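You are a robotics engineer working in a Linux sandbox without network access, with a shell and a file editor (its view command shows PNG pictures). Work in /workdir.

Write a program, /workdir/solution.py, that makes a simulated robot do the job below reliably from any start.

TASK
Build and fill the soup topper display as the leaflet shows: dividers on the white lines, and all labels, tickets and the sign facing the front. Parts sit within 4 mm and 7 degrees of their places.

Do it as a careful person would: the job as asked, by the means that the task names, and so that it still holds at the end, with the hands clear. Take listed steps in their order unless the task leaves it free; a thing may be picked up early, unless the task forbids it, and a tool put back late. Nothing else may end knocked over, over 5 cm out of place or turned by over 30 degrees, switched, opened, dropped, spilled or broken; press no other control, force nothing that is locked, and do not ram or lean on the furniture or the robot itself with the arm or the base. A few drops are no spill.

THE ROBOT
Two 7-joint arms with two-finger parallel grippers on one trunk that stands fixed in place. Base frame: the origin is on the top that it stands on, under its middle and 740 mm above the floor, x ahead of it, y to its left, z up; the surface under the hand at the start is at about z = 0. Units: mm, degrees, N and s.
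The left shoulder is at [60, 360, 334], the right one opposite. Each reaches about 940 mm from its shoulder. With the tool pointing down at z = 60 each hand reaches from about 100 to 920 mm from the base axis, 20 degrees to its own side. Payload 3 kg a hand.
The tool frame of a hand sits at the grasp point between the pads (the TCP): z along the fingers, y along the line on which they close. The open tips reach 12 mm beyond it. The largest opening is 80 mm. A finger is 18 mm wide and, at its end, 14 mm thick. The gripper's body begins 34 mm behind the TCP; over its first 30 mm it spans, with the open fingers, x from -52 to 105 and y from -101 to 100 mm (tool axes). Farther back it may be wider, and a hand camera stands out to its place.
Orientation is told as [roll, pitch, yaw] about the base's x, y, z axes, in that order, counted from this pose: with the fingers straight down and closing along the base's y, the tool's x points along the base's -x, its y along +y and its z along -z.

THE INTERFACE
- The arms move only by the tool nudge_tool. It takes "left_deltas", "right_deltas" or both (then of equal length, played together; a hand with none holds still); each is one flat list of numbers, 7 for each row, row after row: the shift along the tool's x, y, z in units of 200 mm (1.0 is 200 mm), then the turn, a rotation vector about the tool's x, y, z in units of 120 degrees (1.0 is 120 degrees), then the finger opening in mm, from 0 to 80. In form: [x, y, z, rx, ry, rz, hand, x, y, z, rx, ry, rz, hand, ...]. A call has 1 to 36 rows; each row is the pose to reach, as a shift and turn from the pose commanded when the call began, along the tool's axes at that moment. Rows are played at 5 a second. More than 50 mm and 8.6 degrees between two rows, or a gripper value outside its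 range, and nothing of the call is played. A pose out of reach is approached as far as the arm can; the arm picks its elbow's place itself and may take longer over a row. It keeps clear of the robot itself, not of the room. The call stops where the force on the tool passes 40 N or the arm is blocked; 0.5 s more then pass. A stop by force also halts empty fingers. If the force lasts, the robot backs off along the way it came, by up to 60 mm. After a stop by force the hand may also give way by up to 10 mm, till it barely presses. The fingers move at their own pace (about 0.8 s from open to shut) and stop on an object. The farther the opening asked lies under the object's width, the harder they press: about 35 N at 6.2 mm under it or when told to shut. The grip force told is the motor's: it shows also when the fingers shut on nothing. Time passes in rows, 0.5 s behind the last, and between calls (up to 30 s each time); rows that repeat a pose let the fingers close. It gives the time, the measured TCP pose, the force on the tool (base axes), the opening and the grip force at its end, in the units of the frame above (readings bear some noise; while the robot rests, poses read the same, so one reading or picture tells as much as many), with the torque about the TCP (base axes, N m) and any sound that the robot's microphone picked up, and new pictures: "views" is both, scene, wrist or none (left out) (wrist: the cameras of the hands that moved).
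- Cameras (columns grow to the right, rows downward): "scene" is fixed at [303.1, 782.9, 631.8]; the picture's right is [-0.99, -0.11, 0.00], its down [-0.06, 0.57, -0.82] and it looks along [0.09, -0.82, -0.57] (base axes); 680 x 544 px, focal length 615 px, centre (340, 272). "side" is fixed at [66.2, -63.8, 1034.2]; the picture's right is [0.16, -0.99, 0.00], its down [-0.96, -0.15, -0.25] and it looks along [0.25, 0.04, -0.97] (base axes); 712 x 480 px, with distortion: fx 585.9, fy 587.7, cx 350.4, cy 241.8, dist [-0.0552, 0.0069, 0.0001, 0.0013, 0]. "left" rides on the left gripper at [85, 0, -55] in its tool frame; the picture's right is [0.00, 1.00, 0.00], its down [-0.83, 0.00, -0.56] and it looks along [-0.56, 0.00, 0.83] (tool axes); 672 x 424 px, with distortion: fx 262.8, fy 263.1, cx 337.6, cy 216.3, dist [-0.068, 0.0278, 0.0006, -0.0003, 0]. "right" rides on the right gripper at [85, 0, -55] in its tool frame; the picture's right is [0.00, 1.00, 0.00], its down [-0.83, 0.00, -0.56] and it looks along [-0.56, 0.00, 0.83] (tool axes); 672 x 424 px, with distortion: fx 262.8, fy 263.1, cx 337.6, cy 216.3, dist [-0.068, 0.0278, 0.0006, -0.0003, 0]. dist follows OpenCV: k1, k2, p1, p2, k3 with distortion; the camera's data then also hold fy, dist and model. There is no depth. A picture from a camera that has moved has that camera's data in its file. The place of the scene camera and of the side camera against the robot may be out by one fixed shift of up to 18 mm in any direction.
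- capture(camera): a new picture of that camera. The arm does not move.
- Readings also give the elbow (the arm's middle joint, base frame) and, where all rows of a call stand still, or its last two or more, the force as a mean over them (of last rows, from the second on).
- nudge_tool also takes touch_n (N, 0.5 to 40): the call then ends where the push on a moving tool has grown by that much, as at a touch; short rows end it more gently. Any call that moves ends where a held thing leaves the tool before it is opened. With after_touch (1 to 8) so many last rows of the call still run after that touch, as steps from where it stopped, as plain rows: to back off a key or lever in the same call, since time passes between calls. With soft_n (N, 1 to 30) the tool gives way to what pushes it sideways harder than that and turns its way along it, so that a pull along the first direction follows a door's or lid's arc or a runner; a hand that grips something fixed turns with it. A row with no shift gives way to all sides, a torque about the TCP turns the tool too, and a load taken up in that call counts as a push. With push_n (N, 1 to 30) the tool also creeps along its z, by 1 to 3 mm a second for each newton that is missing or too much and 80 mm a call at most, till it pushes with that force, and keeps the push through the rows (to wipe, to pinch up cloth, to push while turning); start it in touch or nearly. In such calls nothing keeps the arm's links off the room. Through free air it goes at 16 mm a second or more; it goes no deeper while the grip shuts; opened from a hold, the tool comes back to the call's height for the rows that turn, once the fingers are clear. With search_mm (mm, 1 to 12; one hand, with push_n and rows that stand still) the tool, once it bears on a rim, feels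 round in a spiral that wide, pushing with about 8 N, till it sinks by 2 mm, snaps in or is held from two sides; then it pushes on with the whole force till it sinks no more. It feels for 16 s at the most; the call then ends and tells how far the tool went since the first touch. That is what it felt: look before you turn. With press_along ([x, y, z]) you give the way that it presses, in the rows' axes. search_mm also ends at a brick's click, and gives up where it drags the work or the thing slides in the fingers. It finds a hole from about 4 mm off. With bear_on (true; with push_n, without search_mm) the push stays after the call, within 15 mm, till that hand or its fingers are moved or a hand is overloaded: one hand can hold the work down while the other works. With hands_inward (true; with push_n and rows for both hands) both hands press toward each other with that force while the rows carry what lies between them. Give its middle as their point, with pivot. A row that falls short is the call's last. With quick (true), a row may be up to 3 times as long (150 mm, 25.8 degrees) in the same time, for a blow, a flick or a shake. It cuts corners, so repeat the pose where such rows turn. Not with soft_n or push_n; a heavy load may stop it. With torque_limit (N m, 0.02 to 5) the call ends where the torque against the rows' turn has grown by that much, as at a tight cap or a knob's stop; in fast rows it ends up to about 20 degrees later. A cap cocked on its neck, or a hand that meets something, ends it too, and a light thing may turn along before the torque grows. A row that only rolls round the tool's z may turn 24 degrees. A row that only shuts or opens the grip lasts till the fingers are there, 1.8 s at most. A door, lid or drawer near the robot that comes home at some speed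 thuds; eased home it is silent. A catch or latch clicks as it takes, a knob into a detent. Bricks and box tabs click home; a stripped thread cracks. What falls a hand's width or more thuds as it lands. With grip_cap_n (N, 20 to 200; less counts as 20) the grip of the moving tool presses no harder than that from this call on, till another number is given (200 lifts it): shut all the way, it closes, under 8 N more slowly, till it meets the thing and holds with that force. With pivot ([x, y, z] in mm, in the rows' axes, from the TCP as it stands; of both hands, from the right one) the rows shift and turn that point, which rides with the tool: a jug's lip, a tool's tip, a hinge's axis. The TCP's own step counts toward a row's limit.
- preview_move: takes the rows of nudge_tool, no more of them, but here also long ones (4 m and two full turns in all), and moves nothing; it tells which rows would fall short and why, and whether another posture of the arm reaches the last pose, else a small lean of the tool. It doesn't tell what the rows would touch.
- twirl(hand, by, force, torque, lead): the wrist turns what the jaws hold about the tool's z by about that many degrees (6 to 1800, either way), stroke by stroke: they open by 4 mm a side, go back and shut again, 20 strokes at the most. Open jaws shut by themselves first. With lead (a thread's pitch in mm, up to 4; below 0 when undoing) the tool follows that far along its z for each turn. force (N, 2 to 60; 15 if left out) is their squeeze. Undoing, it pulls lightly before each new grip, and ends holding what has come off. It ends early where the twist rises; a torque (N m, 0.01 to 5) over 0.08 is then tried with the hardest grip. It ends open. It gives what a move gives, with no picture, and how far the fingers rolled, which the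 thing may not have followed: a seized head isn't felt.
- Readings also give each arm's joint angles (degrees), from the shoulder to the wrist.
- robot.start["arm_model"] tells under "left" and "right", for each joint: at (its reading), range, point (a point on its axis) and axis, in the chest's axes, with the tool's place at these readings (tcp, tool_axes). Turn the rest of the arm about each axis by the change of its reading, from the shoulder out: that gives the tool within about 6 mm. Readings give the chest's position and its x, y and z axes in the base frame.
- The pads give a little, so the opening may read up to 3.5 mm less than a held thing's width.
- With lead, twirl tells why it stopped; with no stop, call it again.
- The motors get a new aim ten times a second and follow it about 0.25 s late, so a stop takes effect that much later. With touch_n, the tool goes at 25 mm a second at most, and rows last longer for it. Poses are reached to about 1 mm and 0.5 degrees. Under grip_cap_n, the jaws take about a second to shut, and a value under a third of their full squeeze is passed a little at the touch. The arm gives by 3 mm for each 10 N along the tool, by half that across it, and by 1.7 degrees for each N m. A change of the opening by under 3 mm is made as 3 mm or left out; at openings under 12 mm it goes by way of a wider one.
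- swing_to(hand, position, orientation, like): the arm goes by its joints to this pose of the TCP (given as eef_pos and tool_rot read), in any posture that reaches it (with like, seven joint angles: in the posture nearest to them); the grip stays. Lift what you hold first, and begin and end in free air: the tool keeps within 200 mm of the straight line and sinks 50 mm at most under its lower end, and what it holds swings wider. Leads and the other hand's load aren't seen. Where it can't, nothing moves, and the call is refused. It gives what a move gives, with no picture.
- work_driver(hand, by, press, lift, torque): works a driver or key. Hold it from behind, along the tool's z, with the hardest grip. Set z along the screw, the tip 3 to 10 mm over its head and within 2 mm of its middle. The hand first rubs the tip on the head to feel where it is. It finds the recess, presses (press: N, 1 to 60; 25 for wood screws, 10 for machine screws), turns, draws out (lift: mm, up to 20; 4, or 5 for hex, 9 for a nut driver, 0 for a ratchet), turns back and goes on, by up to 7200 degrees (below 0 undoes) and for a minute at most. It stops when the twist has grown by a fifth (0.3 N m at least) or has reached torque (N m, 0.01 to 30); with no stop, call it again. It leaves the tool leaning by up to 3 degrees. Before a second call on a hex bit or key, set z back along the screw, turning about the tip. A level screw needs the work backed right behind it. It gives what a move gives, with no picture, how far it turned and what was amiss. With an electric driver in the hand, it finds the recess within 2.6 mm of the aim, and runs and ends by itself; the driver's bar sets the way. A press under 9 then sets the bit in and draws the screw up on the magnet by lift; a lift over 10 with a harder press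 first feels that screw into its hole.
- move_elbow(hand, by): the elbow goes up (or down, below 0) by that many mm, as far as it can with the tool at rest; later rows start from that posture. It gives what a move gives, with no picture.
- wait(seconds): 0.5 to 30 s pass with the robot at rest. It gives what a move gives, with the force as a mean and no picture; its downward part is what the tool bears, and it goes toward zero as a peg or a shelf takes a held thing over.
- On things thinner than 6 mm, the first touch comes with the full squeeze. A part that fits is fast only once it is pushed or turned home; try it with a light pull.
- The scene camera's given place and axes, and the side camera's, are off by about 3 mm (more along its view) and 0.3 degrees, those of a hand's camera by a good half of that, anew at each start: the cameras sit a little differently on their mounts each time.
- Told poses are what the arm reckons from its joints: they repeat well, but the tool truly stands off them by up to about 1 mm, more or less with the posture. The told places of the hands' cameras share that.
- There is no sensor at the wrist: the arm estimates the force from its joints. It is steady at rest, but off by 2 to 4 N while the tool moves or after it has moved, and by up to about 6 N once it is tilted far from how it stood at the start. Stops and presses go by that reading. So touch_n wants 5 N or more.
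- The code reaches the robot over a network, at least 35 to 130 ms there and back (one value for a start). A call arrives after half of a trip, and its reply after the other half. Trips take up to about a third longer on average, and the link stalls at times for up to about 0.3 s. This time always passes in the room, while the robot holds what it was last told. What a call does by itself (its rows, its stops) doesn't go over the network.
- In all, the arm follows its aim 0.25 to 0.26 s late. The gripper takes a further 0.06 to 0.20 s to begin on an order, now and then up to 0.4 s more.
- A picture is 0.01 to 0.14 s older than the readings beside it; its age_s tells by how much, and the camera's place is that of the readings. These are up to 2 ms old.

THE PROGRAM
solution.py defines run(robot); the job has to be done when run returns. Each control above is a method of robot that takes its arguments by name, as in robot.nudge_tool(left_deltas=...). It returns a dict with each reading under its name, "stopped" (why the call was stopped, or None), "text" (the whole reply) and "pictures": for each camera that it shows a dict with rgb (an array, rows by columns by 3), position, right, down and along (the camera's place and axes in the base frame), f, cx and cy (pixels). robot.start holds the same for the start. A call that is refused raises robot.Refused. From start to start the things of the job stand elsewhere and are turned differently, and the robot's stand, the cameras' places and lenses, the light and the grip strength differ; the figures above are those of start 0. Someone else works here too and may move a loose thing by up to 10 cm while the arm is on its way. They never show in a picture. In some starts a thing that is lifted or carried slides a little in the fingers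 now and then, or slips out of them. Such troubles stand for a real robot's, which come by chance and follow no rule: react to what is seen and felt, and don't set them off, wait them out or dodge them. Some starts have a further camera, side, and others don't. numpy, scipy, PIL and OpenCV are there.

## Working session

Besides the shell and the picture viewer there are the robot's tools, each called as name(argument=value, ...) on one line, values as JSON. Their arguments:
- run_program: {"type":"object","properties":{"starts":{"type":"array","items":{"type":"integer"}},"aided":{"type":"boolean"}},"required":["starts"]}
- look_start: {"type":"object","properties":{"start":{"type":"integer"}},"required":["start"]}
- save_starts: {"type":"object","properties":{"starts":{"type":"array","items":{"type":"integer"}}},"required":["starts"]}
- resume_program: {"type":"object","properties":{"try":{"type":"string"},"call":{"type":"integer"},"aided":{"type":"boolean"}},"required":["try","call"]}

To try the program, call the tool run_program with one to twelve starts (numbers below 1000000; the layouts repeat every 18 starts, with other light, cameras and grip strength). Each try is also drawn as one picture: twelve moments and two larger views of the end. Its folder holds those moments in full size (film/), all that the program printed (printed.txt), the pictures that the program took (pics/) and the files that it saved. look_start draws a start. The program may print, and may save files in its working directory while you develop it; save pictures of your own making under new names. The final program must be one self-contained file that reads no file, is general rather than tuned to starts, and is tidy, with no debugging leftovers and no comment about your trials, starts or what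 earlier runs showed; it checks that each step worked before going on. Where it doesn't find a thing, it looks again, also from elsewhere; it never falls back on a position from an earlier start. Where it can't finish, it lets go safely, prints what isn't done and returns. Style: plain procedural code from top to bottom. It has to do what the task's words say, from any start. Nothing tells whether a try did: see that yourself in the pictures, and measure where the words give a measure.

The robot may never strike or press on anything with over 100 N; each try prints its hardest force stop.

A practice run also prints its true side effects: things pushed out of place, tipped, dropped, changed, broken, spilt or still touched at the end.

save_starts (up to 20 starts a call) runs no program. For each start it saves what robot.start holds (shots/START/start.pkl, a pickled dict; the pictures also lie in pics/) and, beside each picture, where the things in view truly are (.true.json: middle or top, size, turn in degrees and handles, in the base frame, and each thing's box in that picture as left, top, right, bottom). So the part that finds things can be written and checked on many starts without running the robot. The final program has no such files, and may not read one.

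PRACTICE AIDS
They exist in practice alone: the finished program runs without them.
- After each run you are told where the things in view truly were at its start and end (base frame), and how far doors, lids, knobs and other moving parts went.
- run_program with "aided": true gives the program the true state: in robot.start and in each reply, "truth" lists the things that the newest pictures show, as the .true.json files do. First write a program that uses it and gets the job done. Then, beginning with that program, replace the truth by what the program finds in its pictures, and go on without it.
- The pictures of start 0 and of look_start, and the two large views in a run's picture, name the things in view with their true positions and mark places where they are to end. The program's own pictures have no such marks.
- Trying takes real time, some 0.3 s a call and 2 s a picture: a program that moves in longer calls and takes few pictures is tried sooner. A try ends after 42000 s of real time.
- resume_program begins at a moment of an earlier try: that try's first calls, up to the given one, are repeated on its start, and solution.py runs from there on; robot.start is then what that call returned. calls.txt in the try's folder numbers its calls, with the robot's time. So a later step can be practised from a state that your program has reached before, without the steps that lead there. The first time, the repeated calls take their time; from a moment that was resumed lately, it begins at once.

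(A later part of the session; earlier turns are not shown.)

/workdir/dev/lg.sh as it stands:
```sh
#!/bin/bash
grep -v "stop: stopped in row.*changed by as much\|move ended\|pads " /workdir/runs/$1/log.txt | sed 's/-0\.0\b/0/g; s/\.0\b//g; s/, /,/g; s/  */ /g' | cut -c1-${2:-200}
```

```bash
cd /workdir && cat dev/p0*.py dev/p4*.py
```

```text
"""Build and fill the soup topper display.

Everything is found with the hand cameras by fitting solid models to the pictures. Each part is
looked at before it is gripped, measured in the fingers and against the base before it is set in,
and checked once it is let go. Units are mm, degrees and N. A thing's own frame has its origin
under its middle, z up and its front towards -x.
"""
from contextlib import suppress
from functools import lru_cache
from itertools import islice
from types import SimpleNamespace

import cv2
import numpy as np
from scipy.ndimage import gaussian_filter1d, maximum_filter1d
from scipy.optimize import linear_sum_assignment
from scipy.spatial import cKDTree
from scipy.spatial.distance import cdist
from scipy.spatial.transform import Rotation


class Record(SimpleNamespace):
    """Named fields; two records are equal only if they are the same one."""
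    __eq__, __ne__, __hash__ = object.__eq__, object.__ne__, object.__hash__


class Setback(Exception):
    """A step went wrong; the program looks at things anew and tries again."""


class NoWay(Setback):
    """A hand cannot get to a place; nothing has moved."""
# ---------------------------------------------------------------- seeing

STANDING = (25, 25, 0.8, 0.2, 0.2, 20)  # how far x, y, z and the three angles may be from the guess
FILL = {"wood": 15, "dark": 11, "paper": 31}  # pixels: print and small parts are closed over
BLUR = {"paper": 2.0, "white": 1.2}  # pixels: faint colours are taken from more of them


def grey_of(rgb):
    """The colour that grey has in a picture, which is mostly bench."""
    pixels = rgb[::4, ::4].reshape(-1, 3) + 1.0
    return np.median(pixels / pixels.mean(1, keepdims=True), 0)


def finger_solids(opening):
    """The parts of the hand that its camera sees."""
    inner = opening / 2
    return [box((-x, x), (side * (inner + y0), side * (inner + y1)), zs, step=100)
            for x, y0, y1, zs in ((10, 0, 15, (-9, 12.5)), (11, 3, 22, (-22, -8)), (12, 8, 30, (-40, -20)))
            for side in (1, -1)] + [box((-16, 16), (-100, 100), (-70, -34), step=100)]


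def told_camera(picture):
    camera = frame(picture["position"])
    camera[:3, :3] = Rotation.from_matrix(np.c_[picture["right"], picture["down"], picture["along"]]).as_matrix()
    return camera


def make_view(cell, hand, picture):
    told, opening = told_camera(picture), cell.readings[hand + "_grip_width"]
    grey = cell.grey.setdefault(hand, grey_of(picture["rgb"]))
    return Record(
        hand=hand, rgb=picture["rgb"], gain=np.float32(1 / (grey * np.median(picture["rgb"][::4, ::4]))),
        told=told, camera=told @ cell.correction[hand], tool=told @ np.linalg.inv(cell.mount[hand]),
        lens=(picture["f"], picture.get("fy", picture["f"]), picture["cx"] - 0.5, picture["cy"] - 0.5),
        dist=picture.get("dist", (0,) * 5), opening=opening, fingers=finger_solids(opening), evidence={})


def look(cell, hand):
    return make_view(cell, hand, cell.robot.capture(camera=hand)["pictures"][hand])


def project(view, points, camera=None):
    """Pixels of points in the base frame; points behind the camera land far outside."""
    camera = view.camera if camera is None else camera
    local = (points - camera[:3, 3]) @ camera[:3, :3]
    depth = np.maximum(local[..., 2], 1e-3)
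    x, y = np.clip(local[..., 0] / depth, -3, 3), np.clip(local[..., 1] / depth, -3, 3)
    (fx, fy, cx, cy), (k1, k2, p1, p2, k3) = view.lens, view.dist
    r = x * x + y * y
    scale = np.maximum(1 + r * (k1 + r * (k2 + r * k3)), 0.7)
    x, y = x * scale + 2 * p1 * x * y + p2 * (r + 2 * x * x), y * scale + p1 * (r + 2 * y * y) + 2 * p2 * x * y
    return np.stack([fx * x + cx, fy * y + cy], -1)


def sample(image, pixels, method=cv2.INTER_LINEAR):
    pixels = np.asarray(pixels, np.float32)
    return cv2.remap(image, pixels[..., 0], pixels[..., 1], method)


def evidence(view, colour):
    """For each pixel, from 0 to 1: how much it looks like the colour."""
    if colour not in view.evidence:
        rgb = cv2.GaussianBlur(view.rgb * view.gain, (0, 0), BLUR.get(colour, 0.8))
        hue, saturation, value = cv2.split(cv2.cvtColor(rgb, cv2.COLOR_RGB2HSV))
        warmth = (rgb[..., 0] - rgb[..., 2]) / (value + 0.01)
        if colour in HUES:
            middle, leeway, least = HUES[colour]
            terms = [(leeway - np.abs(wrap(hue - middle))) / 4, (saturation - least) / 0.1, (value - 0.12) / 0.08]
        elif colour == "paper":
            terms = [(warmth - 0.035) / 0.03, (0.16 - saturation) / 0.05, (value - 0.7) / 0.2]
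        elif colour == "white":  # bright, or in shade warmer than the grey around it with its glow from other things
            grey = np.float32(saturation < 0.16)
            glow = cv2.blur(grey * np.maximum(warmth, 0), (121, 121)) / (cv2.blur(grey, (121, 121)) + 0.15)
            terms = [(warmth - glow - 0.018) / 0.02 + np.maximum(value - 1.35, 0) / 0.2,
                     (0.22 - saturation) / 0.08, (value - 0.4) / 0.2]
        else:
            around = cv2.morphologyEx(value, cv2.MORPH_CLOSE, np.ones((45, 45)))
            terms = [(0.72 - value / (around + 0.01)) / 0.2, (0.85 - value) / 0.2, (0.25 - saturation) / 0.1]
        found = np.uint8(255 * np.prod(np.clip(np.array(terms) + 0.5, 0, 1), 0))
        filled = cv2.getStructuringElement(cv2.MORPH_ELLIPSE, (FILL.get(colour, 1),) * 2)
        view.evidence[colour] = cv2.morphologyEx(found, cv2.MORPH_CLOSE, filled)
    return view.evidence[colour] / np.float32(255)


def open_area(cell, view, thing, place):
    """1 where the picture can tell about a thing at that place, 0 where something else is in the way."""
    area = np.ones(view.rgb.shape[:2], np.float32)
    area[-24:] = 0
    eye = view.camera[:3, 3]
    covers = [(view.fingers, view.tool)]
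    for other in others(cell, thing, cell.base, cell.block):
        nearer = np.linalg.norm(apply(other.pose, other.kind.middle) - eye) < np.linalg.norm(place - eye)
        alike = other.kind.colour == thing.kind.colour or thing.kind is DIVIDER
        if alike or other.on is thing or (nearer and other is not cell.leaflet):
            covers.append((other.kind.solids, other.pose))
    for solids, pose in covers:
        for solid in solids:
            points = apply(pose, np.r_[solid.corners, solid.edges[:, :3]])
            points = points[(points - eye) @ view.camera[:3, 2] > 5]
            if len(points):
                hull = cv2.convexHull(np.int32(np.round(project(view, points))))
                cv2.fillConvexPoly(area, hull, 0)
                cv2.polylines(area, [hull], True, 0, 3)
    return area


def pixel_scale(view, points, normals):
    """How many pixels a square millimetre of surface covers at each point."""
    rays = view.camera[:3, 3] - points
    return np.maximum((rays * normals).sum(-1), 0) / np.linalg.norm(rays, axis=-1) ** 3 * view.lens[0] ** 2


def coverage(views, images, kind, poses, count=600):
    """For each pose, the sum of the images over the pixels that the thing's colour would cover."""
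    spots, turned = kind.spots[:count], poses[:, :3, :3].transpose(0, 2, 1)
    points, normals = spots[:, :3] @ turned + poses[:, None, :3, 3], spots[:, 3:6] @ turned
    total = sum(sample(image, project(view, points)) * pixel_scale(view, points, normals)
                for view, image in zip(views, images))
    return total @ spots[:, 6] * len(kind.spots) / len(spots)


def votes(cell, views, thing, place):
    """Images that are 1 on the thing's colour, -1 beside it, and 0 where nothing can be told."""
    return [(2 * evidence(view, thing.kind.colour) - 1) * open_area(cell, view, thing, place) for view in views]


def colour_match(cell, views, thing, pose):
    """The share of the thing's pixels that have its colour, and how many pixels can be seen."""
    spots, found, seen = thing.kind.spots, 0.0, 0.0
    points, normals = apply(pose, spots[:, :3]), spots[:, 3:6] @ pose[:3, :3].T
    for view in views:
        pixels, area = project(view, points)[None], open_area(cell, view, thing, apply(pose, thing.kind.middle))
        sizes = spots[:, 6] * pixel_scale(view, points, normals) * sample(area, pixels)[0]
        sizes *= in_sight(cell, view, thing, points)
        found, seen = found + sizes @ sample(evidence(view, thing.kind.colour), pixels)[0], seen + sizes.sum()
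    return found / max(seen, 1.0), seen


def climb(views, images, kind, pose, anchor, steps, rounds=3):
    """Shift and turn a pose about the anchor's axes, in ever finer steps, to the best coverage."""
    moves = grid(*[(0, -step, step) if step else (0,) for step in steps])
    for _ in range(rounds):
        for _ in range(8):
            shifts = frame(moves[:, :3], moves[:, 3:])
            poses = anchor @ shifts @ np.linalg.inv(anchor) @ pose
            scores = coverage(views, images, kind, poses)
            best = int(np.argmax(scores))
            pose, anchor = poses[best], anchor @ shifts[best]
            if best == 0:
                break
        moves = moves / 2
    return scores[best], pose


def best_turn(views, images, kind, pose):
    """The best of all turns of a thing about the vertical, each shifted to where it fits best."""
    for step in (max(8, kind.size.max() / 10), 3):
        centre = frame(apply(pose, kind.middle))
        moves = grid((0, -step, step), (0, -step, step), (0,), (0,), (0,), np.arange(0, 360, 15))
        poses = centre @ frame(moves[:, :3], moves[:, 3:]) @ np.linalg.inv(centre) @ pose
        pose = poses[np.argmax(coverage(views, images, kind, poses))]
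        score, pose = climb(views, images, kind, pose, frame(apply(pose, kind.middle)), (step, step, 0, 0, 0, 8), 2)
    return score, pose


def tumble(views, images, kind, pose, rounds):
    """Shift and turn a pose at random about every axis, ever less, to the best coverage."""
    chance, sizes = np.random.default_rng(1), np.array([4.0, 4, 5, 10, 10, 10])
    for _ in range(rounds):
        moves = chance.normal(size=(40, 6)) * sizes * np.linspace(0, 1.3, 40)[:, None]
        centre = frame(apply(pose, kind.heart))
        poses = centre @ frame(moves[:, :3], moves[:, 3:]) @ np.linalg.inv(centre) @ pose
        scores = coverage(views, images, kind, poses, 200)
        pose, sizes = poses[np.argmax(scores)], sizes * 0.93
    return scores.max(), pose


def likely_places(cell, views, thing, height, region, count):
    """The places in a region (least and most x and y) where the thing's colour gathers."""
    xs, ys = np.arange(*region[0], 5.0), np.arange(*region[1], 5.0)
    points = grid(xs, ys, (height,)).reshape(len(xs), len(ys), 3)
    found, seen = 0, 0
    for view in views:
        area, pixels = open_area(cell, view, thing, view.camera[:3, 3]), project(view, points)
        found = found + sample(evidence(view, thing.kind.colour) * area, pixels)
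        seen = seen + sample(area, pixels)
    share = cv2.GaussianBlur(np.float32(found / (seen + 0.5)), (0, 0), np.median(thing.kind.size) / 20)
    peaks = np.argwhere((share >= cv2.dilate(share, np.ones((7, 7)))) & (share > 0.08))
    return [points[i, j] for i, j in sorted(peaks, key=lambda p: -share[p[0], p[1]])[:count]]


def hidden(eye, points, solids, pose, grow):
    """Which points lie behind one of the solids, as seen from the eye."""
    eye, rays = (eye - pose[:3, 3]) @ pose[:3, :3], (points - eye) @ pose[:3, :3]
    covered = np.zeros(len(points), bool)
    for solid in solids:
        normals = solid.planes[:, :3]
        rate = rays @ normals.T
        rate[np.abs(rate) < 1e-9] = 1e-9
        reach = (solid.planes[:, 3] + grow - normals @ eye) / rate
        covered |= np.where(rate < 0, reach, 0).max(1) < np.minimum(np.where(rate > 0, reach, 1).min(1), 1)
    return covered


def in_sight(cell, view, thing, points):
    """Which points of a thing are in the picture, with nothing else before them."""
    height, width = view.rgb.shape[:2]
    pixels = project(view, points)
    keep = (pixels > 6).all(1) & (pixels < (width - 6, height - 8)).all(1)
    covers = [(view.fingers, view.tool, 0.5)] + [(other.kind.solids, other.pose, 1.2) for other in others(cell, thing)]
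    for solids, place, grow in covers:
        keep[keep] = ~hidden(view.camera[:3, 3], points[keep], solids, place, grow)
    return keep


def print_misfit(cell, views, thing, pose):
    """By how much the ink on a thing's front and back differs from the ink that this pose would show."""
    (x0, x1, y0, y1, z0, z1), error, total = thing.kind.bounds[0], 0.0, 50.0
    across, up = grid(np.linspace(-0.42, 0.42, 22), np.linspace(0.04, 0.96, 40)).T
    for side, patches in zip((-1, 1), thing.kind.prints):
        points = apply(pose, np.c_[np.full(len(up), side * x1), across * (y1 - y0), z0 + up * (z1 - z0)])
        wanted = np.zeros(len(up))
        for half, low, high, density in patches:
            wanted[(np.abs(across) < half) & (up > low) & (up < high)] = density
        for view in views:
            ray = view.camera[:3, 3] - points.mean(0)
            facing = side * pose[:3, 0] @ unit(ray)
            keep = in_sight(cell, view, thing, points)
            if facing > 0.25 and (keep & (wanted == 0)).sum() > 60:
                colours = sample(view.rgb * view.gain, project(view, points[keep])[None])[0]
                plain = np.median(colours[wanted[keep] == 0], 0)
                ink = np.clip(1.5 * np.abs(colours - plain).sum(1) / (plain.sum() + 0.3), 0, 1)
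                weight = (facing * 200 / np.linalg.norm(ray)) ** 2
                error += weight * np.sum((ink - wanted[keep]) ** 2 - (ink - ink.mean()) ** 2)
                total += weight * keep.sum()
    return error / total


def outline(cell, view, thing, pose):
    """The edge points of a thing that the view can show, each with its lit side to the left.

    Of a held thing, which is close to the camera, the creases between its faces count too."""
    edges, eye = thing.kind.edges.copy(), view.camera[:3, 3]
    points = apply(pose, edges[:, :3])
    rays = unit(eye - points) @ pose[:3, :3]
    first = ((edges[:, 6:9] * rays).sum(1) > 0.02) & (edges[:, 12] > 0)
    second = ((edges[:, 9:12] * rays).sum(1) > 0.02) & (edges[:, 13] > 0)
    crease = first & second & ((edges[:, 6:9] * edges[:, 9:12]).sum(1) < 0.5) & (thing.hand == view.hand)
    upper = edges[:, 9:12] @ pose[2, :3] > edges[:, 6:9] @ pose[2, :3]
    edges[np.where(crease, upper, second), 3:6] *= -1
    keep = (first != second) | crease
    keep[keep] = ~hidden(eye, points[keep], thing.kind.solids, pose, -0.5)
    keep[keep] = in_sight(cell, view, thing, points[keep])
    return edges[keep]


def edge_normals(view, edges, pose):
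    points = apply(pose, edges[:, :3])
    pixels = project(view, points)
    along = unit(project(view, points + 0.1 * edges[:, 3:6] @ pose[:3, :3].T) - pixels)
    return pixels, along, np.c_[-along[:, 1], along[:, 0]]


def edge_slopes(view, edges, pose, offsets):
    """How steeply the tint falls off at each offset, in steps of half a pixel, across each edge point."""
    pixels, along, normal = edge_normals(view, edges, pose)
    lines = pixels[:, None] + normal[:, None] * offsets[None, :, None]
    image = view.rgb * view.gain
    profile = sum(sample(image, lines + k * along[:, None], cv2.INTER_CUBIC) for k in (-1, 0, 1)) / 3
    return pixels, normal, -2 * gaussian_filter1d((profile * edges[:, None, 14:17]).sum(-1), 1.2, axis=1, order=1)


def edge_weights(slope):
    """From 0 to 1: how much of an edge a slope is; one that is darker on its lit side counts half."""
    return np.clip(slope / 0.1, 0, 1) + np.clip(-slope / 0.2, 0, 0.5)


def find_edges(view, edges, pose, reach, either=False):
    """Search across each edge point; gives the pixels found, the normals there and their weights.

    With either, edges that are darker on their lit side are found too."""
    offsets = np.arange(-reach - 2.5, reach + 2.51, 0.5)
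    pixels, normal, slope = edge_slopes(view, edges, pose, offsets)
    size = np.maximum(slope, -0.5 * slope) if either else slope
    peaks = np.where(size >= maximum_filter1d(size, 3, axis=1), size, 0)
    best = (peaks * np.exp(-0.5 * (offsets / reach) ** 2))[:, 4:-4].argmax(1) + 4
    rows = np.arange(len(edges))
    before, peak, after = size[rows, best - 1], peaks[rows, best], size[rows, best + 1]
    offset = offsets[best] + np.clip(0.25 * (before - after) / np.minimum(before - 2 * peak + after, -1e-6), -0.3, 0.3)
    return pixels + normal * offset[:, None], normal, np.where(peak > 0.025, edge_weights(slope[rows, best]), 0)


def fit(cell, views, thing, guess, spread, anchor=None, reaches=(6, 4, 2.5, 1.5, 1.5), start=np.zeros(6)):
    """Fit a thing's edges to the pictures; gives its pose and the share of its edges that were found.

    spread tells how far it may be from the guess, along and about the axes of the anchor.
    A seventh unknown is by how many pixels blur makes the lit faces swell."""
    anchor = frame(guess[:3, 3]) if anchor is None else anchor
    local = np.linalg.inv(anchor) @ guess
    state, prior, support = np.r_[start, 0.0], 1 / np.square([*spread, 0.5]), 0.0
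    for k, reach in enumerate(reaches):
        trials = state[:6] + np.r_[np.zeros((1, 6)), 0.01 * np.eye(6)]
        trials = anchor @ frame(trials[:, :3], trials[:, 3:]) @ local
        if k % 2 == 0:
            outlines = [(view, outline(cell, view, thing, trials[0])) for view in views]
            outlines = [(view, edges) for view, edges in outlines if len(edges)]
        if sum(len(edges) for _, edges in outlines) < 6:
            return guess, 0.0
        errors, weights = [], []
        for view, edges in outlines:
            pixels, normal, weight = find_edges(view, edges, trials[0], reach, thing.hand == view.hand)
            errors.append([((project(view, apply(trial, edges[:, :3])) - pixels) * normal).sum(1) for trial in trials])
            weights.append(weight)
        errors, weights = np.hstack(errors), np.concatenate(weights)
        slopes = np.c_[(errors[1:] - errors[0]).T / 0.01, np.ones(len(weights))]
        errors, step = errors[0] + state[6], np.zeros(7)
        for scale in (reach, reach / 2, reach / 4, reach / 4):
            trust = weights / (1 + ((errors + slopes @ step) / scale) ** 2) / 0.5 ** 2
            step = -np.linalg.solve(slopes.T * trust @ slopes + np.diag(prior), slopes.T * trust @ errors + prior * state)
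        state += step
        worth = np.concatenate([edges[:, 17] for _, edges in outlines])
        support = (worth * np.minimum(1.2 * weights, 1)) @ (np.abs(errors + slopes @ step) < 1) / worth.sum()
    fit.swell = state[6]  #dev
    return anchor @ frame(state[:3], state[3:6]) @ local, support


def best_shifts(cell, view, thing, guess, anchor, axes):
    """For a grid of shifts and turns about the anchor's axes: how well the edges then meet the picture's."""
    edges, offsets, moves = outline(cell, view, thing, guess), np.arange(-60, 60.1, 0.5), grid(*axes)
    if len(edges) < 6:
        return moves[:1]
    pixels, normal, slope = edge_slopes(view, edges, guess, offsets)
    strength = gaussian_filter1d(edge_weights(slope), 2.5, axis=1) * edges[:, 17:18]
    poses = anchor @ frame(moves[:, :3], moves[:, 3:]) @ np.linalg.inv(anchor) @ guess
    moved = project(view, edges[:, :3] @ poses[:, :3, :3].transpose(0, 2, 1) + poses[:, None, :3, 3])
    index = np.clip(np.round(2 * (((moved - pixels) * normal).sum(-1) - offsets[0])), 0, len(offsets) - 1)
    scores = strength[np.arange(len(edges)), index.astype(int)].sum(1)
    best = []
    for _ in range(3):
        best.append(moves[np.argmax(scores)])
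        scores[np.linalg.norm(moves - best[-1], axis=1) < 3] = 0
    return best


def search(cell, views, thing, region, count):
    """The upright pose on the bench that explains the pictures best."""
    best = (0.0, None)
    height = np.average(thing.kind.spots[:, 2], weights=thing.kind.spots[:, 6])
    for place in likely_places(cell, views, thing, height, region, count):
        images, pose = votes(cell, views, thing, place), frame((*place[:2], 0))
        if thing.kind is LEAFLET:
            found = climb(views, images, thing.kind, pose, frame(place), (30, 30, 0, 0, 0, 6), 4)
        else:
            found = best_turn(views, images, thing.kind, pose)
        best = max(best, found, key=lambda pair: pair[0])
    return best[1]


def same_place(kind, first, second):
    """Whether a thing's coloured part takes up about the same room in two poses."""
    first, second = [apply(pose, kind.solids[0].corners) for pose in (first, second)]
    return cKDTree(first).query(second)[0].max() < 8


def search_all_ways(cell, views, thing, region, guesses):
    """The few poses, standing, lying or leaning, in which a thing covers its colour in the pictures best."""
    kind, starts = thing.kind, list(guesses)
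    turns = np.tile(np.eye(4), (500, 1, 1))
    turns[:, :3, :3] = Rotation.random(500, 2).as_matrix()
    turns = turns @ frame(-kind.heart)
    for height in (5, 20, 35, 55, 80, 110):
        for place in likely_places(cell, views, thing, height, region, 2):
            poses = frame(place) @ turns
            scores = coverage(views, votes(cell, views, thing, place), kind, poses, 100)
            starts += list(poses[np.argsort(-scores)[:2]])
    for rounds, count in ((8, 10), (30, 5)):
        found = [tumble(views, votes(cell, views, thing, apply(pose, kind.heart)), kind, pose, rounds)
                 for pose in starts]
        starts = []
        for score, pose in sorted(found, key=lambda pair: -pair[0]):
            if score > 0 and len(starts) < count and not any(same_place(kind, pose, other) for other in starts):
                starts.append(pose)
    return starts
```

```bash
cd /workdir && cat dev/p2*.py; grep -n "^def " dev/p1*.py | cut -c1-110
```

```text
# ---------------------------------------------------------------- the things and their places

DOWN = np.diag([-1.0, 1.0, -1.0, 1.0])  # the tool with all three angles at zero
FLIPS = frame(angles=[(0, 0, 0), (0, 0, 180), (180, 0, 0), (0, 180, 0)])

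BRIGHT, DARK = (0.33, 0.33, 0.33), (-0.33, -0.33, -0.33)
TINT = {"red": (1, -0.5, -0.5), "yellow": (0, 1, -1), "green": (-1.3, 2, -0.7), "teal": (-2.5, 2.5, 0),
        "wood": (1, 0, -1), "white": (0, 0, 1), "paper": (3, 0, -2.7), "grey": (-1.5, 0, 0.9)}
HUES = {"red": (4, 13, 0.33), "yellow": (45, 10, 0.45), "green": (102, 28, 0.2), "teal": (146, 18, 0.14),
        "wood": (27, 8, 0.2)}  # hue, its leeway, least saturation

FLOOR = 12.0  # top of the base plate
LINES = (-72.0, -36.0, 24.0, 72.0)
LANES = {"green": -54.0, "yellow": -6.0, "red": 48.0}
TICKET_X, SIGN_X, PRODUCT_X, TEETH_X = -79.0, 75.0, 21.5, 43.0

BLOCK_TOP = 10.0
RAILS = frame([(0, y, BLOCK_TOP) for y in (-63, -21, 21, 63)])  # where the block holds the dividers,
HOLDERS = frame([(-98, y, BLOCK_TOP) for y in (-63, 0, 63)])  # the tickets
STAND = frame((98, 0, BLOCK_TOP))  # and the sign

BACK_WALL, RIGHT_WALL, LEFT_EDGE, FRONT_EDGE = 375.0, -600.0, 600.0, -400.0  # of the bench, from the base


def grips_at(point, bearings, width, cost=0.0, spare=12.0):
    """Tool poses in a thing's frame: at one point, from the given bearings and at every pitch."""
    return [Record(pose=frame(point, (0, pitch, bearing)) @ DOWN, width=width, cost=cost, spare=spare, sink=0)
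            for bearing in bearings for pitch in range(-180, 180, 10)]


def model(colour, size, solids, grips=(), pinches=(), prints=(), squeeze=200):
    """A kind of thing. Its first solid is the one that shows its colour.

    grips are for when it stands; pinches (a point and an axis) tell where it can be held when it has
    fallen. prints holds the ink on its front and on its back: half width, bottom and top of each
    patch as shares of the face, and how dense it is."""
    edges = np.vstack([solid.edges for solid in solids])
    spots = np.random.default_rng(0).permutation(solids[0].spots[solids[0].spots[:, 7] > 0])
    spots[:, 6] *= max(1, len(spots) / 600)
    cloud = np.vstack([edges[:, :3]] + [np.r_[solid.corners, solid.spots[:, :3]] for solid in solids])
    cloud = cloud[np.unique(np.round(cloud / 3), axis=0, return_index=True)[1]]
    bounds = np.array([np.c_[solid.corners.min(0), solid.corners.max(0)].ravel() for solid in solids])
    return Record(colour=colour, size=np.array(size, float), middle=np.array([0, 0, size[2] / 2]),
                  heart=bounds[0].reshape(3, 2).mean(1), solids=solids, bounds=bounds, cloud=cloud,
                  spots=spots[:600], edges=edges[edges[:, 12:14].any(1)],
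                  grips=grips, pinches=pinches, prints=prints, squeeze=squeeze)


def base_model():
    solids = [box((-90, 90), (-100, 100), (0, FLOOR), every_face, DARK, step=7)]
    solids += [box((-40, 40), span(y, 3), (FLOOR - 0.1, FLOOR), top_face, BRIGHT, step=7) for y in LINES]
    for side in (1, -1):
        solids.append(box((side * 53.3, side * 57), (-94, 94), (FLOOR, 30.5), top_face, BRIGHT, step=7))
        solids += [box((side * TEETH_X, side * 53.3), span(y, 7), (FLOOR, 27.6), top_face, BRIGHT)
                   for y in range(-90, 91, 12)]
        solids.append(box(span(SIGN_X, 14.8), span(side * 60, 16.7), (FLOOR, 40.6), top_face, BRIGHT, step=3))
        solids.append(box(span(SIGN_X, 7.1), span(side * 60, 9.2), (40.5, 40.6), top_face, DARK, step=3))
    for y in LANES.values():
        solids.append(box(span(TICKET_X, 10.9), span(y, 39.7), (FLOOR, 23.4), top_face, BRIGHT))
        solids.append(box(span(TICKET_X, 4.4), span(y, 33.3), (23.3, 23.4), top_face, DARK))
    kind = model("dark", (180, 200, FLOOR), solids)
    x, z = np.abs(kind.edges[:, 0]), kind.edges[:, 2]
    kind.edges = kind.edges[~((x > 52) & (x < 54) & (z > 20))]  # where the teeth meet the walls
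    return kind


def block_model():
    solids = [box((-115, 115), (-90, 90), (0, BLOCK_TOP), every_face, TINT["wood"], step=8)]
    solids += [box((-30, 30), span(y, 13), (BLOCK_TOP, 20)) for y in RAILS[:, 1, 3]]
    solids += [box(span(x, 12), span(y, 41), (BLOCK_TOP, 20)) for x, y in HOLDERS[:, :2, 3]]
    solids += [box(span(STAND[0, 3], 15), span(y, 17), (BLOCK_TOP, 36)) for y in (-60, 60)]
    return model("wood", (230, 180, BLOCK_TOP), solids)


def leaflet_model():
    rings = [[(x0, -210, z), (x1, -210, z), (x1, 210, z), (x0, 210, z)] for x0, x1, z in ((-96, 96, 0), (68, 76, 265))]
    return model("paper", (192, 420, 265), [loft(rings, lambda c, n: n[0] < -0.5, TINT["paper"], step=12)])


def divider_model():
    solids = [box((-52, 52), (-2, 2), (0, 38), every_face, TINT["white"])]
    grips = [grip for x in (0, -25, 25) for grip in grips_at((x, 0, 31), (0, 180), 4, abs(x))]
    pinches = [((x, 0, 19), (0, 0, 1), 38) for x in (-34, 34, -46, 46, -20, 20, 0)]
    pinches += [((x, 0, z), (0, 1, 0), 4) for x in (0, -22, 22, -44, 44) for z in (7, 31)]
    return model("white", (104, 4, 38), solids, grips, pinches)


def ticket_model(colour):
    solid = box((-1.5, 1.5), (-16, 16), (0, 40), every_face, TINT[colour], step=2.5)
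    grips = grips_at((0, 0, 35), (90, -90), 3) + grips_at((0, 0, 35), (0, 180), 32, 40, spare=8)
    pinches = [((0, 0, z), (0, 1, 0), 32) for z in (30, 12)] + [((0, 0, z), (1, 0, 0), 3) for z in (35, 5)]
    pinches += [((0, y, 20), (1, 0, 0), 3) for y in (-11, 11)] + [((0, 0, 20), (0, 0, 1), 40)]
    prints = ([(0.44, 0.34, 0.63, 0.8), (0.3, 0.69, 0.79, 0.4), (0.3, 0.86, 0.96, 0.4)], [])
    return model(colour, (3, 32, 40), [solid], grips, pinches, prints)


def sign_model():
    solids = [box((-3, 3), (-85, 85), (102, 146), every_face, TINT["teal"])]
    solids += [box((-3, 3), span(y, 8), (0, 102), every_face, TINT["grey"]) for y in (-60, 60)]
    grips = [grip for side in (1, -1) for grip in grips_at((0, side * 25, 134), (-90 * side,), 6, spare=24)]
    pinches = [((0, y, 124), (0, 0, 1), 44) for y in (-38, 38, 0)]
    pinches += [((0, y, z), (1, 0, 0), 6) for y, z in ((-25, 134), (25, 134), (-73, 124), (73, 124))]
    pinches += [((0, y, 75), (0, 1, 0), 8) for y in (-60, 60)]
    return model("teal", (6, 170, 146), solids, grips, pinches, ([(0.44, 0.3, 0.7, 0.5)], []))


def carton_model(colour, width, height):
    solid = box((-20, 20), span(0, width), (0, height), lambda c, n: n[0] < 0.5, TINT[colour])
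    grips = grips_at((0, 0, height - 8), (0, 180), width, spare=14)
    grips += grips_at((0, 0, height - 8), (90, -90), 40, 15, spare=14)
    pinches = [((0, 0, z), axis, across) for z in (height - 14, height / 2, 14)
               for axis, across in (((1, 0, 0), 40), ((0, 1, 0), width))]
    front = [(0.36, 0.88, 0.94, 0.3), (0.27, 0.7, 0.81, 0.6), (0.32, 0.53, 0.65, 0.6), (0.14, 0.34, 0.45, 0.25),
             (0.2, 0.23, 0.33, 0.9)]
    back = [(0.42, 0.4, 0.95, 0.1), (0.34, 0.11, 0.29, 0.45)]
    return model(colour, (40, width, height), [solid], grips, pinches, (front, back), squeeze=20)


def bottle_model():
    def unlabelled(centre, normal):
        return not (16 < centre[2] < 63 and normal[0] < -np.cos(np.radians(67.5)))

    profile = [(18, 0), (20, 3), (20, 16), (20, 63), (20, 70), (15.3, 82), (11, 89)]
    body = lathe(profile, unlabelled, TINT["red"], sides=32, step=5)
    cap = lathe([(12.3, 89), (12.3, 106)], every_face, DARK, sides=24)
    body.spots = body.spots[body.spots[:, 2] < 82]  # the cap hides the neck
    grips = [grip for bearing in range(-180, 180, 20)  # the label's edge shows best from a little aside
             for grip in grips_at((0, 0, 105), (bearing,), 24.6, abs(abs(bearing) - 40) / 2, spare=14)]
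    turns = np.radians(np.arange(0, 180, 15))
    pinches = [((0, 0, z), (np.cos(turn), np.sin(turn), 0), across)
               for z, across in ((97, 24.6), (55, 40), (25, 40)) for turn in turns]
    return model("red", (40, 40, 106), [body, cap], grips, pinches)


def pad_edges(opening):
    """Edges of the dark finger pads that the hand's camera sees, in the tool frame, as loft gives edges."""
    lines = (((9.2, 2, 8.8), (9.2, 7.5, 8.8)), ((9.2, 9, 7.3), (9.2, 9, -4.7)),
             ((7.2, 7.9, -6.15), (-6, 7.9, -6.15)), ((-8, 6.9, -6.15), (-8, 2, -6.15)))
    rows = []
    for side in (1, -1):
        for start, end in (np.array(lines) + (0, opening / 2, 0)) * (1, side, 1):
            rows += [[*point, *unit(start - end) * side, 1, 0, -1, 0, 0, 0, 1, 0, *DARK, 1]
                     for point in np.linspace(start, end, 6)]
    return np.array(rows)


BASE, BLOCK, LEAFLET, DIVIDER, SIGN = base_model(), block_model(), leaflet_model(), divider_model(), sign_model()
PLATE = model("dark", BASE.size, BASE.solids[:1])
TICKETS = {colour: ticket_model(colour) for colour in LANES}
HERB, CROUTON, BOTTLE = carton_model("green", 28, 62), carton_model("yellow", 52, 92), bottle_model()
PRODUCTS = {"herb carton": HERB, "crouton carton": CROUTON, "chili bottle": BOTTLE}
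ARM_FOOT = model(None, (150, 150, 400), [lathe([(72, 0), (58, 80), (58, 400)], sides=20, step=8)])
MAST = model(None, (110, 110, 900), [lathe([(52, 0), (52, 45), (45, 105)], sides=16, step=8),
                                     box((-130, 45), (-36, 36), (50, 110), step=8),
                                     box((-90, -25), (-25, 25), (110, 900), step=12)])


def new_thing(name, kind, pose=None):
    """A thing on the bench. If the base or block carries it, on is that one and place its seat there.

    If a hand holds it, in_tool is its pose in that hand. Its pose is None while it is lost.
    misses are the tool poses at which the fingers have failed to get it, drawn_from the places of its drags."""
    return Record(name=name, kind=kind, pose=pose, last_pose=pose, on=None, place=None,
                  hand=None, in_tool=None, grip=None, views=[], misses=[], drawn_from=[])


def lose(thing):
    thing.pose, thing.on, thing.place, thing.hand, thing.views = None, None, None, None, []


def put(cell, thing, pose):
    """Note a new pose of a thing, and of all that it carries."""
    for other in cell.things:
        if other.on is thing and other.pose is not None:
            put(cell, other, pose @ np.linalg.inv(thing.last_pose) @ other.pose)
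    thing.pose = thing.last_pose = pose


def settled(kind, pose):
    """The pose let down on the bench, if it is just above it."""
    lowest = apply(pose, kind.cloud)[:, 2].min()
    return raised(pose, -lowest) if lowest < 5 else pose


def resting(kind, pose):
    """The pose moved, without a turn, to lie on the bench with its coloured part over the origin."""
    return frame((*-apply(pose, kind.heart)[:2], -apply(pose, kind.cloud)[:, 2].min())) @ pose


def flips_of(kind, pose):
    """The four poses in which a thing's coloured part takes up the same room."""
    return list(pose @ frame(kind.heart) @ FLIPS @ frame(-kind.heart))


def height_of(thing):
    return apply(thing.pose, thing.kind.middle)[2]


def others(cell, *but):
    return [thing for thing in cell.things if thing.pose is not None and thing not in but]


def is_product(thing):
    return thing.kind in PRODUCTS.values()


def new_seat(carrier, place, cost=0.0):
    """A place for a thing, in the frame of the base or the block, or with no carrier on the bench."""
    return Record(carrier=carrier, place=place, cost=cost)


def seat_pose(seat):
    return seat.place if seat.carrier is None else seat.carrier.pose @ seat.place
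6:def frame(position=(0, 0, 0), angles=(0, 0, 0)):
16:def apply(pose, points):
20:def raised(pose, height):
24:def level(pose):
29:def straightened(pose, least=NEARLY_ONE):
39:def is_upright(pose):
43:def from_axes(position, y, z):
49:def gap(a, b):
55:def wrap(angle):
59:def unit(vectors):
63:def span(middle, width):
67:def grid(*axes):
71:def every_face(centre, normal):
75:def top_face(centre, normal):
79:def no_face(centre, normal):
83:def loft(rings, lit=no_face, tint=(0, 0, 0), step=4.0):
121:def box(xs, ys, zs, *looks, **options):
126:def lathe(profile, *looks, sides, **options):
```

```bash
cd /workdir && dev/lg.sh 018_start10 190 | grep -v "arm cannot\|  found\|tickets" | awk '{n=substr($1,2,length($1)-2)+0} n>=14 && n<=80' | head -90
```

```text
[17] block [296,248.7,-0.6] 14.5 support 0.97 swell -1.17
[17] divider [312.1,188.2,9.4] 14.6 support 1.00 match 0.84 1312 ERR [0.2,-0.7,-0.6] -0.4 tilt 0.4/0
[20] gripped 4 31.5 [-0.1,-1,0.4]
[22] unwound [35,37,30,113,-30,37,70] [55,32,9,114,-9,33,56] [56,32,9,114,-9,33,56] room 19.710194
[26] base [367.5,-42.3,-0.8] -0.2 support 0.86 swell -0.12
[26] held divider 0.29 0.80 [4,0.1,2.6,-0.1,-8.9,0] px 5.8 SLID ERR [-1.2,0,15.1] 0.2 tilt 0.2/4 ERR [-3.2,0,12.5] 0.2 tilt 9/4
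[26] off aim [-5.1,-0.2,1.5,0.5,9,0.5]
[28] base [367.5,-42.4,-1] -0.2 support 0.87 swell -0.16
[28] held divider 0.49 0.91 [-1.6,-0.1,6.9,-1.5,3.7,0] px 2 ERR [-1.4,-0.5,12.2] -0.1 tilt 0.2/5 
[28] off aim [0.9,1.1,-1.2,0.1,0.2,0]
[30] base [367.4,-42.4,-0.7] -0.2 support 0.86 swell -0.17
[30] held divider 0.48 0.92 [-1.7,0,7,-1.3,3.8,0.1] px 1.9 ERR [-1.4,-0.6,12.4] 0.6 tilt 0.4/5 
[30] off aim [0.9,0,-0.4,-0.1,0,-0.3]
[32] lowered: short 17.1 lateral [-0.4,0.6] [0.8,-0.5,-0.4] 2.9
[33] lowered: short 16 lateral [-0.6,1] [0.5,-0.1,-0.6] 2.9
[34] stop: stopped in row 2 (right hand): it sank and bears again,or is held from two sides; the commanded pose is now the measured one
[34] searched: [-3.1,-1,13.2] [-0.1,0,0.1]
[36] base [367.5,-42.4,-0.8] -0.2 support 0.88 swell -0.14
[36] held divider 0.47 0.97 [-3.1,0,9.7,-1,0.7,0] px 1.4 ERR [-2,-0.5,12] -0.3 tilt 0.4/2 
[36] off aim [-0.7,0.4,-0.1,-0.1,0,-0.2]
[38] lowered: short 14.8 lateral [-0.9,0.8] [-4.3,-0.1,1.3] 2.9
[39] lowered: short 14.6 lateral [-1,0.3] [-4.9,0.1,2.3] 2.9
[40] stop: stopped in row 2 (right hand): it sank and bears again,or is held from two sides; the commanded pose is now the measured one
[40] searched: [-1.7,-1.9,13.2] [-0.9,0.9,1.1]
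[42] base [367.4,-42.9,-0.7] -0.1 support 0.86 swell -0.17
[42] held divider 0.60 0.93 [-2.7,0,8.8,-0.3,0.7,0] px 1.4 ERR [-2.3,0,12.1] 0 tilt 0.5/1 
[42] off aim [-2.4,-0.8,-0.2,0.1,-0.3,0.1]
[44] base [367.3,-42.8,-0.8] -0.1 support 0.88 swell -0.15
[44] held divider 0.64 0.97 [-3.2,0,9.3,-0.3,0.1,0] px 1.3 ERR [-2.4,-0.4,11.4] -0.2 tilt 0.7/1 
[44] off aim [-2.2,-0.2,-0.5,-0.2,-0.3,-0.2]
[46] base [367.5,-42.9,-0.6] -0.2 support 0.85 swell -0.16
[46] held divider 0.59 0.94 [-2.3,0,8.2,-0.5,3.1,0] px 1.2 ERR [-1.6,-0.6,11.7] -0.1 tilt 0.4/4 
[46] off aim [-0.8,-0.1,0.4,-0.1,0,0]
[48] lowered: short 15.9 lateral [-0.6,0.2] [-0.1,-0.3,0.6] 2.9
[49] lowered: short 15 lateral [-1.3,0.7] [-1,-0.4,-0.6] 2.9
[50] stop: stopped in row 2 (right hand): it sank and bears again,or is held from two sides; the commanded pose is now the measured one
[50] searched: [-3.3,-1.2,12.5] [0.4,0.6,0.7]
[52] base [368.1,-42.8,-0.5] -0.4 support 0.87 swell -0.14
[52] held divider 0.47 0.95 [-3,0,9.3,-0.8,1.1,0] px 1.7 ERR [-1.6,-0.1,11.2] -0.2 tilt 0.7/2 
[52] off aim [1.4,0.5,0.1,-0.2,-0.3,0.1]
[54] lowered: short 13.7 lateral [0.4,0.3] [0.5,-0.9,1.3] 2.9
[55] lowered: short 12.9 lateral [0.3,0.7] [0.3,0.8,0.8] 2.9
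[56] searched: [-3.4,0.8,12.5] [3.1,-7.2,8.3]
[57] SETBACK the right hand was stopped
[58] put away divider [367.7,-114.8,11.8] 6.4
[63] base [366.6,-43.7,-1] 0.3 support 0.88 swell -0.27
[63] held divider 0.25 0.72 [2.8,-0.2,2.2,1.2,-8.4,-0.1] px 2.4 ERR [2.1,-0.3,12] -0.3 tilt 0.4/2 
[63] off aim [-1.7,1.9,2.3,0.5,0.4,-0.6]
[65] base [366.6,-43.4,-0.8] 0.3 support 0.89 swell -0.24
[65] held divider 0.45 0.89 [-3,0.1,8.6,1.1,-2.6,0.1] px 2.9 ERR [2.1,-0.6,11.8] 0.1 tilt 0.1/3 
[65] off aim [-0.6,-0.3,1.6,-0.1,0.1,-0.2]
[67] base [366.5,-43.6,-0.7] 0.3 support 0.89 swell -0.26
[67] held divider 0.49 0.90 [-3.2,0.2,9,0.3,-5.3,0.1] px 6.1 SLID ERR [3.5,-0.4,12.9] 0.1 tilt 0.1/5 ERR [0.4,-0.4,3] 0.2 tilt 5.3/5
[67] off aim [0.9,0.2,-9.9,-0.3,5.3,-0.3]
[68] put away divider [366.7,-79.6,11.2] 6.4
[72] base [366.4,-43.8,-0.9] 0.3 support 0.87 swell -0.24
[72] held divider 0.69 0.92 [-1.1,0,2.4,0.5,0.1,-0.1] px 0.7 ERR [0.1,-0.5,2.6] -0.5 tilt 0.3/1 
[72] off aim [-0.7,0.7,0.4,-0.4,0,0.1]
[74] lowered: short 3.6 lateral [0.3,0] [0.2,-0.7,-1.1] 2.9
[75] lowered: short 3.6 lateral [0.2,0.1] [-0.3,-0.3,0.4] 2.9
[76] searched: [0.2,-0.4,3.9] [-2.7,-2.5,7.9]
[79] base [366.1,-45,-0.8] 0.2 support 0.93 swell -0.16
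[79] divider [366,-81,11.1] -179.8 support 1.00 match 0.98 1253 ERR [-1.2,-0.1,-0.9] 0.2 tilt 0.8/0
[80] unwound [25,1,15,157,-44,15,-96] [40,1,0,157,-43,15,-96] [25,1,15,157,-44,15,-96] room 30
```

```bash
cd /workdir && dev/lg.sh 018_start10 170 | grep -v "arm cannot\|  found\|tickets\| try " | awk '{n=substr($1,2,length($1)-2)+0} n>=150 && n<=215' | head -60; cat dev/t25.py | head -40
```

```text
[153] base [366.5,-44.9,-1.3] 0.2 support 0.87 swell -0.08
[153] held divider 0.88 0.91 [3.2,0.1,-1.7,0.1,1.8,0.1] px 0.6 ERR [-1.5,-0.6,0.2] -0.4 tilt 0.3/0 
[153] off aim [-0.7,1,0.3,0.4,0.1,0.3]
[155] lowered: short 16.9 lateral [0.6,1] [0.2,-0.3,-2.3] 4
[156] lowered: short 11.3 lateral [-0.1,0.4] [-0.7,-0.4,-1] 4
[157] stop: stopped in row 2 (right hand): it sank and bears again,or is held from two sides; the commanded pose is now the measured one
[157] searched: [-1.5,-0.4,4.6] [0,0,-1]
[159] base [366.6,-45.4,-1.3] 0.4 support 0.89 swell -0.07
[159] held divider 0.59 0.84 [3,0,0.2,0.3,-1.4,0] px 0.6 ERR [-3.2,-0.6,-4.5] 0.4 tilt 0.3/8 
[159] off aim [-0.2,-0.8,0.7,0.1,-0.1,0]
[161] lowered: short 5.9 lateral [0,0.3] [-0.6,0.4,-0.3] 4
[162] lowered: short 5.1 lateral [-0.1,0.3] [0.4,-0.9,-1.1] 4
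[163] searched: [-3.9,-0.6,3.6] [-4.1,5.8,7.4]
[166] base [366.6,-46.3,-1.3] 0.5 support 0.94 swell -0.08
[166] divider [365.2,-117.6,10.9] 2.9 support 0.78 match 0.88 1213 ERR [-0.9,-1.1,-9.1] -0.1 tilt 1.5/9
[167] unwound [27,-1,13,161,2,19,35] [39,-1,1,161,1,19,36] [27,-1,13,161,2,19,35] room 30
[173] base [366.3,-46.4,-1.9] 0.6 support 0.92 swell -0.04
[173] base [366,-46.7,-1.5] 0.5 support 0.88 swell -0.03
[173] divider [366.4,-82.9,11.4] -179.7 support 0.93 match 0.79 3416 ERR [-0.6,-0.8,-0.6] -0.7 tilt 0.3/0
[173] divider [365.4,25.2,11] 0.4 support 0.92 match 0.83 3348 ERR [0.4,-0.6,-1] -0.6 tilt 0.4/0
[173] divider [366.3,-22.6,11.1] 0.3 support 0.95 match 0.77 4007 ERR [-0.7,-0.6,-0.9] -0.7 tilt 0.3/0
[173] divider [368.6,-117.6,18.8] 2.5 support 0.78 match 0.74 3535 ERR [-0.1,-1.5,-1.4] -0.5 tilt 8.4/9
[173] STAND UP divider
[174] unwound [9,-3,50,146,-14,38,111] [57,-2,2,146,-18,39,114] [53,-2,6,146,-18,39,114] room 30
[177] base [366.4,-46.4,-1.4] 0.5 support 0.95 swell -0.08
[177] divider [370.4,-117.4,10.8] 2.4 support 0.87 match 0.89 985 ERR [4.4,-1.1,-9.2] -0.6 tilt 0.9/9
[177] new plan needed 8.2 8.4 ['crouton carton']
[183] base [366.5,-46.6,-1.7] 0.5 support 0.92 swell -0.03
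[183] base [366.3,-47,-1.4] 0.6 support 0.88 swell -0.03
[183] divider [366.7,-83.2,11.4] -179.6 support 0.96 match 0.79 3378 ERR [-0.3,-1.1,-0.6] -0.6 tilt 0.3/0
[183] divider [365.7,24.8,10.8] 0.5 support 0.90 match 0.83 3360 ERR [0.7,-0.9,-1.2] -0.5 tilt 0.8/0
[183] divider [366.5,-22.9,11.1] 0.3 support 0.96 match 0.75 4019 ERR [-0.4,-0.8,-0.9] -0.7 tilt 0.4/0
[183] divider [368.7,-118.1,19] 2.6 support 0.80 match 0.74 3569 ERR [-0.1,-1.9,-1.2] -0.4 tilt 8.5/9
[183] STAND UP divider
[184] unwound [42,-2,17,146,-17,39,113] [57,-2,2,146,-18,39,114] [42,-2,17,146,-17,39,113] room 30
[186] unwound [42,-2,17,146,-17,39,113] [57,-2,2,146,-18,39,114] [42,-2,17,146,-17,39,113] room 30
[188] base [366.7,-46.3,-1.4] 0.5 support 0.96 swell -0.08
[188] divider [369.2,-117.4,10.8] 2.4 support 0.87 match 0.83 1001 ERR [3.2,-1.1,-9.2] -0.6 tilt 0.8/9
[188] new plan needed 8.3 8.5 ['crouton carton']
[194] base [366.4,-46.4,-1.8] 0.6 support 0.92 swell -0.03
[194] base [366.1,-46.9,-1.4] 0.5 support 0.87 swell -0.04
[194] divider [366.5,-83,11.4] -179.7 support 0.95 match 0.79 3387 ERR [-0.4,-1,-0.6] -0.7 tilt 0.2/0
[194] divider [365.5,25,10.8] 0.5 support 0.94 match 0.83 3341 ERR [0.6,-0.8,-1.2] -0.5 tilt 0.8/0
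[194] divider [366.4,-22.8,11.2] 0.3 support 0.95 match 0.76 4027 ERR [-0.6,-0.7,-0.8] -0.7 tilt 0.3/0
[194] divider [368.5,-117.6,18.5] 2.6 support 0.68 match 0.74 3527 ERR [-0.1,-1.6,-1.6] -0.4 tilt 8/9
[194] STAND UP divider
[195] unwound [26,-2,32,146,-16,39,112] [56,-1,2,145,-18,39,114] [44,-2,15,145,-17,39,113] room 30
[196] unwound [44,-2,15,145,-17,39,113] [59,-1,0,145,-18,39,114] [44,-2,15,145,-17,39,113] room 30
[198] unwound [44,-2,15,145,-17,39,113] [59,-1,0,145,-18,39,114] [44,-2,15,145,-17,39,113] room 30
[200] base [366.4,-46.2,-1.6] 0.5 support 0.96 swell -0.08
[200] divider [368.2,-117.3,10.5] 2.4 support 0.86 match 0.86 1037 ERR [2.1,-1,-9.5] -0.6 tilt 1.1/9
[200] new plan needed 8 8 ['crouton carton']
[206] base [366.5,-46.6,-1.6] 0.5 support 0.92 swell -0.03
[206] base [366.2,-46.9,-1.3] 0.5 support 0.88 swell -0.03
[206] divider [366.6,-83.1,11.5] -179.6 support 0.93 match 0.77 3384 ERR [-0.3,-1,-0.5] -0.6 tilt 0.3/0
[206] divider [365.6,25,10.9] 0.4 support 0.92 match 0.83 3328 ERR [0.6,-0.8,-1.1] -0.6 tilt 0.7/0
[206] divider [366.6,-22.7,11.3] 0.3 support 0.96 match 0.75 4016 ERR [-0.4,-0.6,-0.7] -0.7 tilt 0.3/0
[206] divider [368.6,-117.8,18.9] 2.6 support 0.73 match 0.72 3540 ERR [-0.1,-1.7,-1.3] -0.4 tilt 8.3/9
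[206] STAND UP divider
[207] unwound [28,-2,31,146,-17,39,113] [58,-2,1,146,-18,39,114] [45,-2,14,146,-18,39,114] room 30
# views and colour evidence of a find_anyhow call:  RUN call
from off import *
for n,f,cell,v,t in snaps(sys.argv[1],'find_anyhow'):
    if n!=int(sys.argv[2]): continue
    print([ (x['name'],x['centre'],x['yaw'],x['tilt']) for x in cell.robot.truth or [] if t.name.split()[-1] in x['name']])
    ims=[]
    for v in cell.views[:4]:
        ims.append(np.clip((v.rgb*v.gain)[::-1,::-1,::-1]*125,0,255).astype(np.uint8))
        e=evidence(v,t.kind.colour); a=open_area(cell,v,t,cell.base.pose[:3,3])
        ims.append(np.uint8(np.dstack([e*255*a,e*255*a,np.maximum(e*255*a,(1-a)*120)])[::-1,::-1]))
    sheet('a',ims,2); break
```

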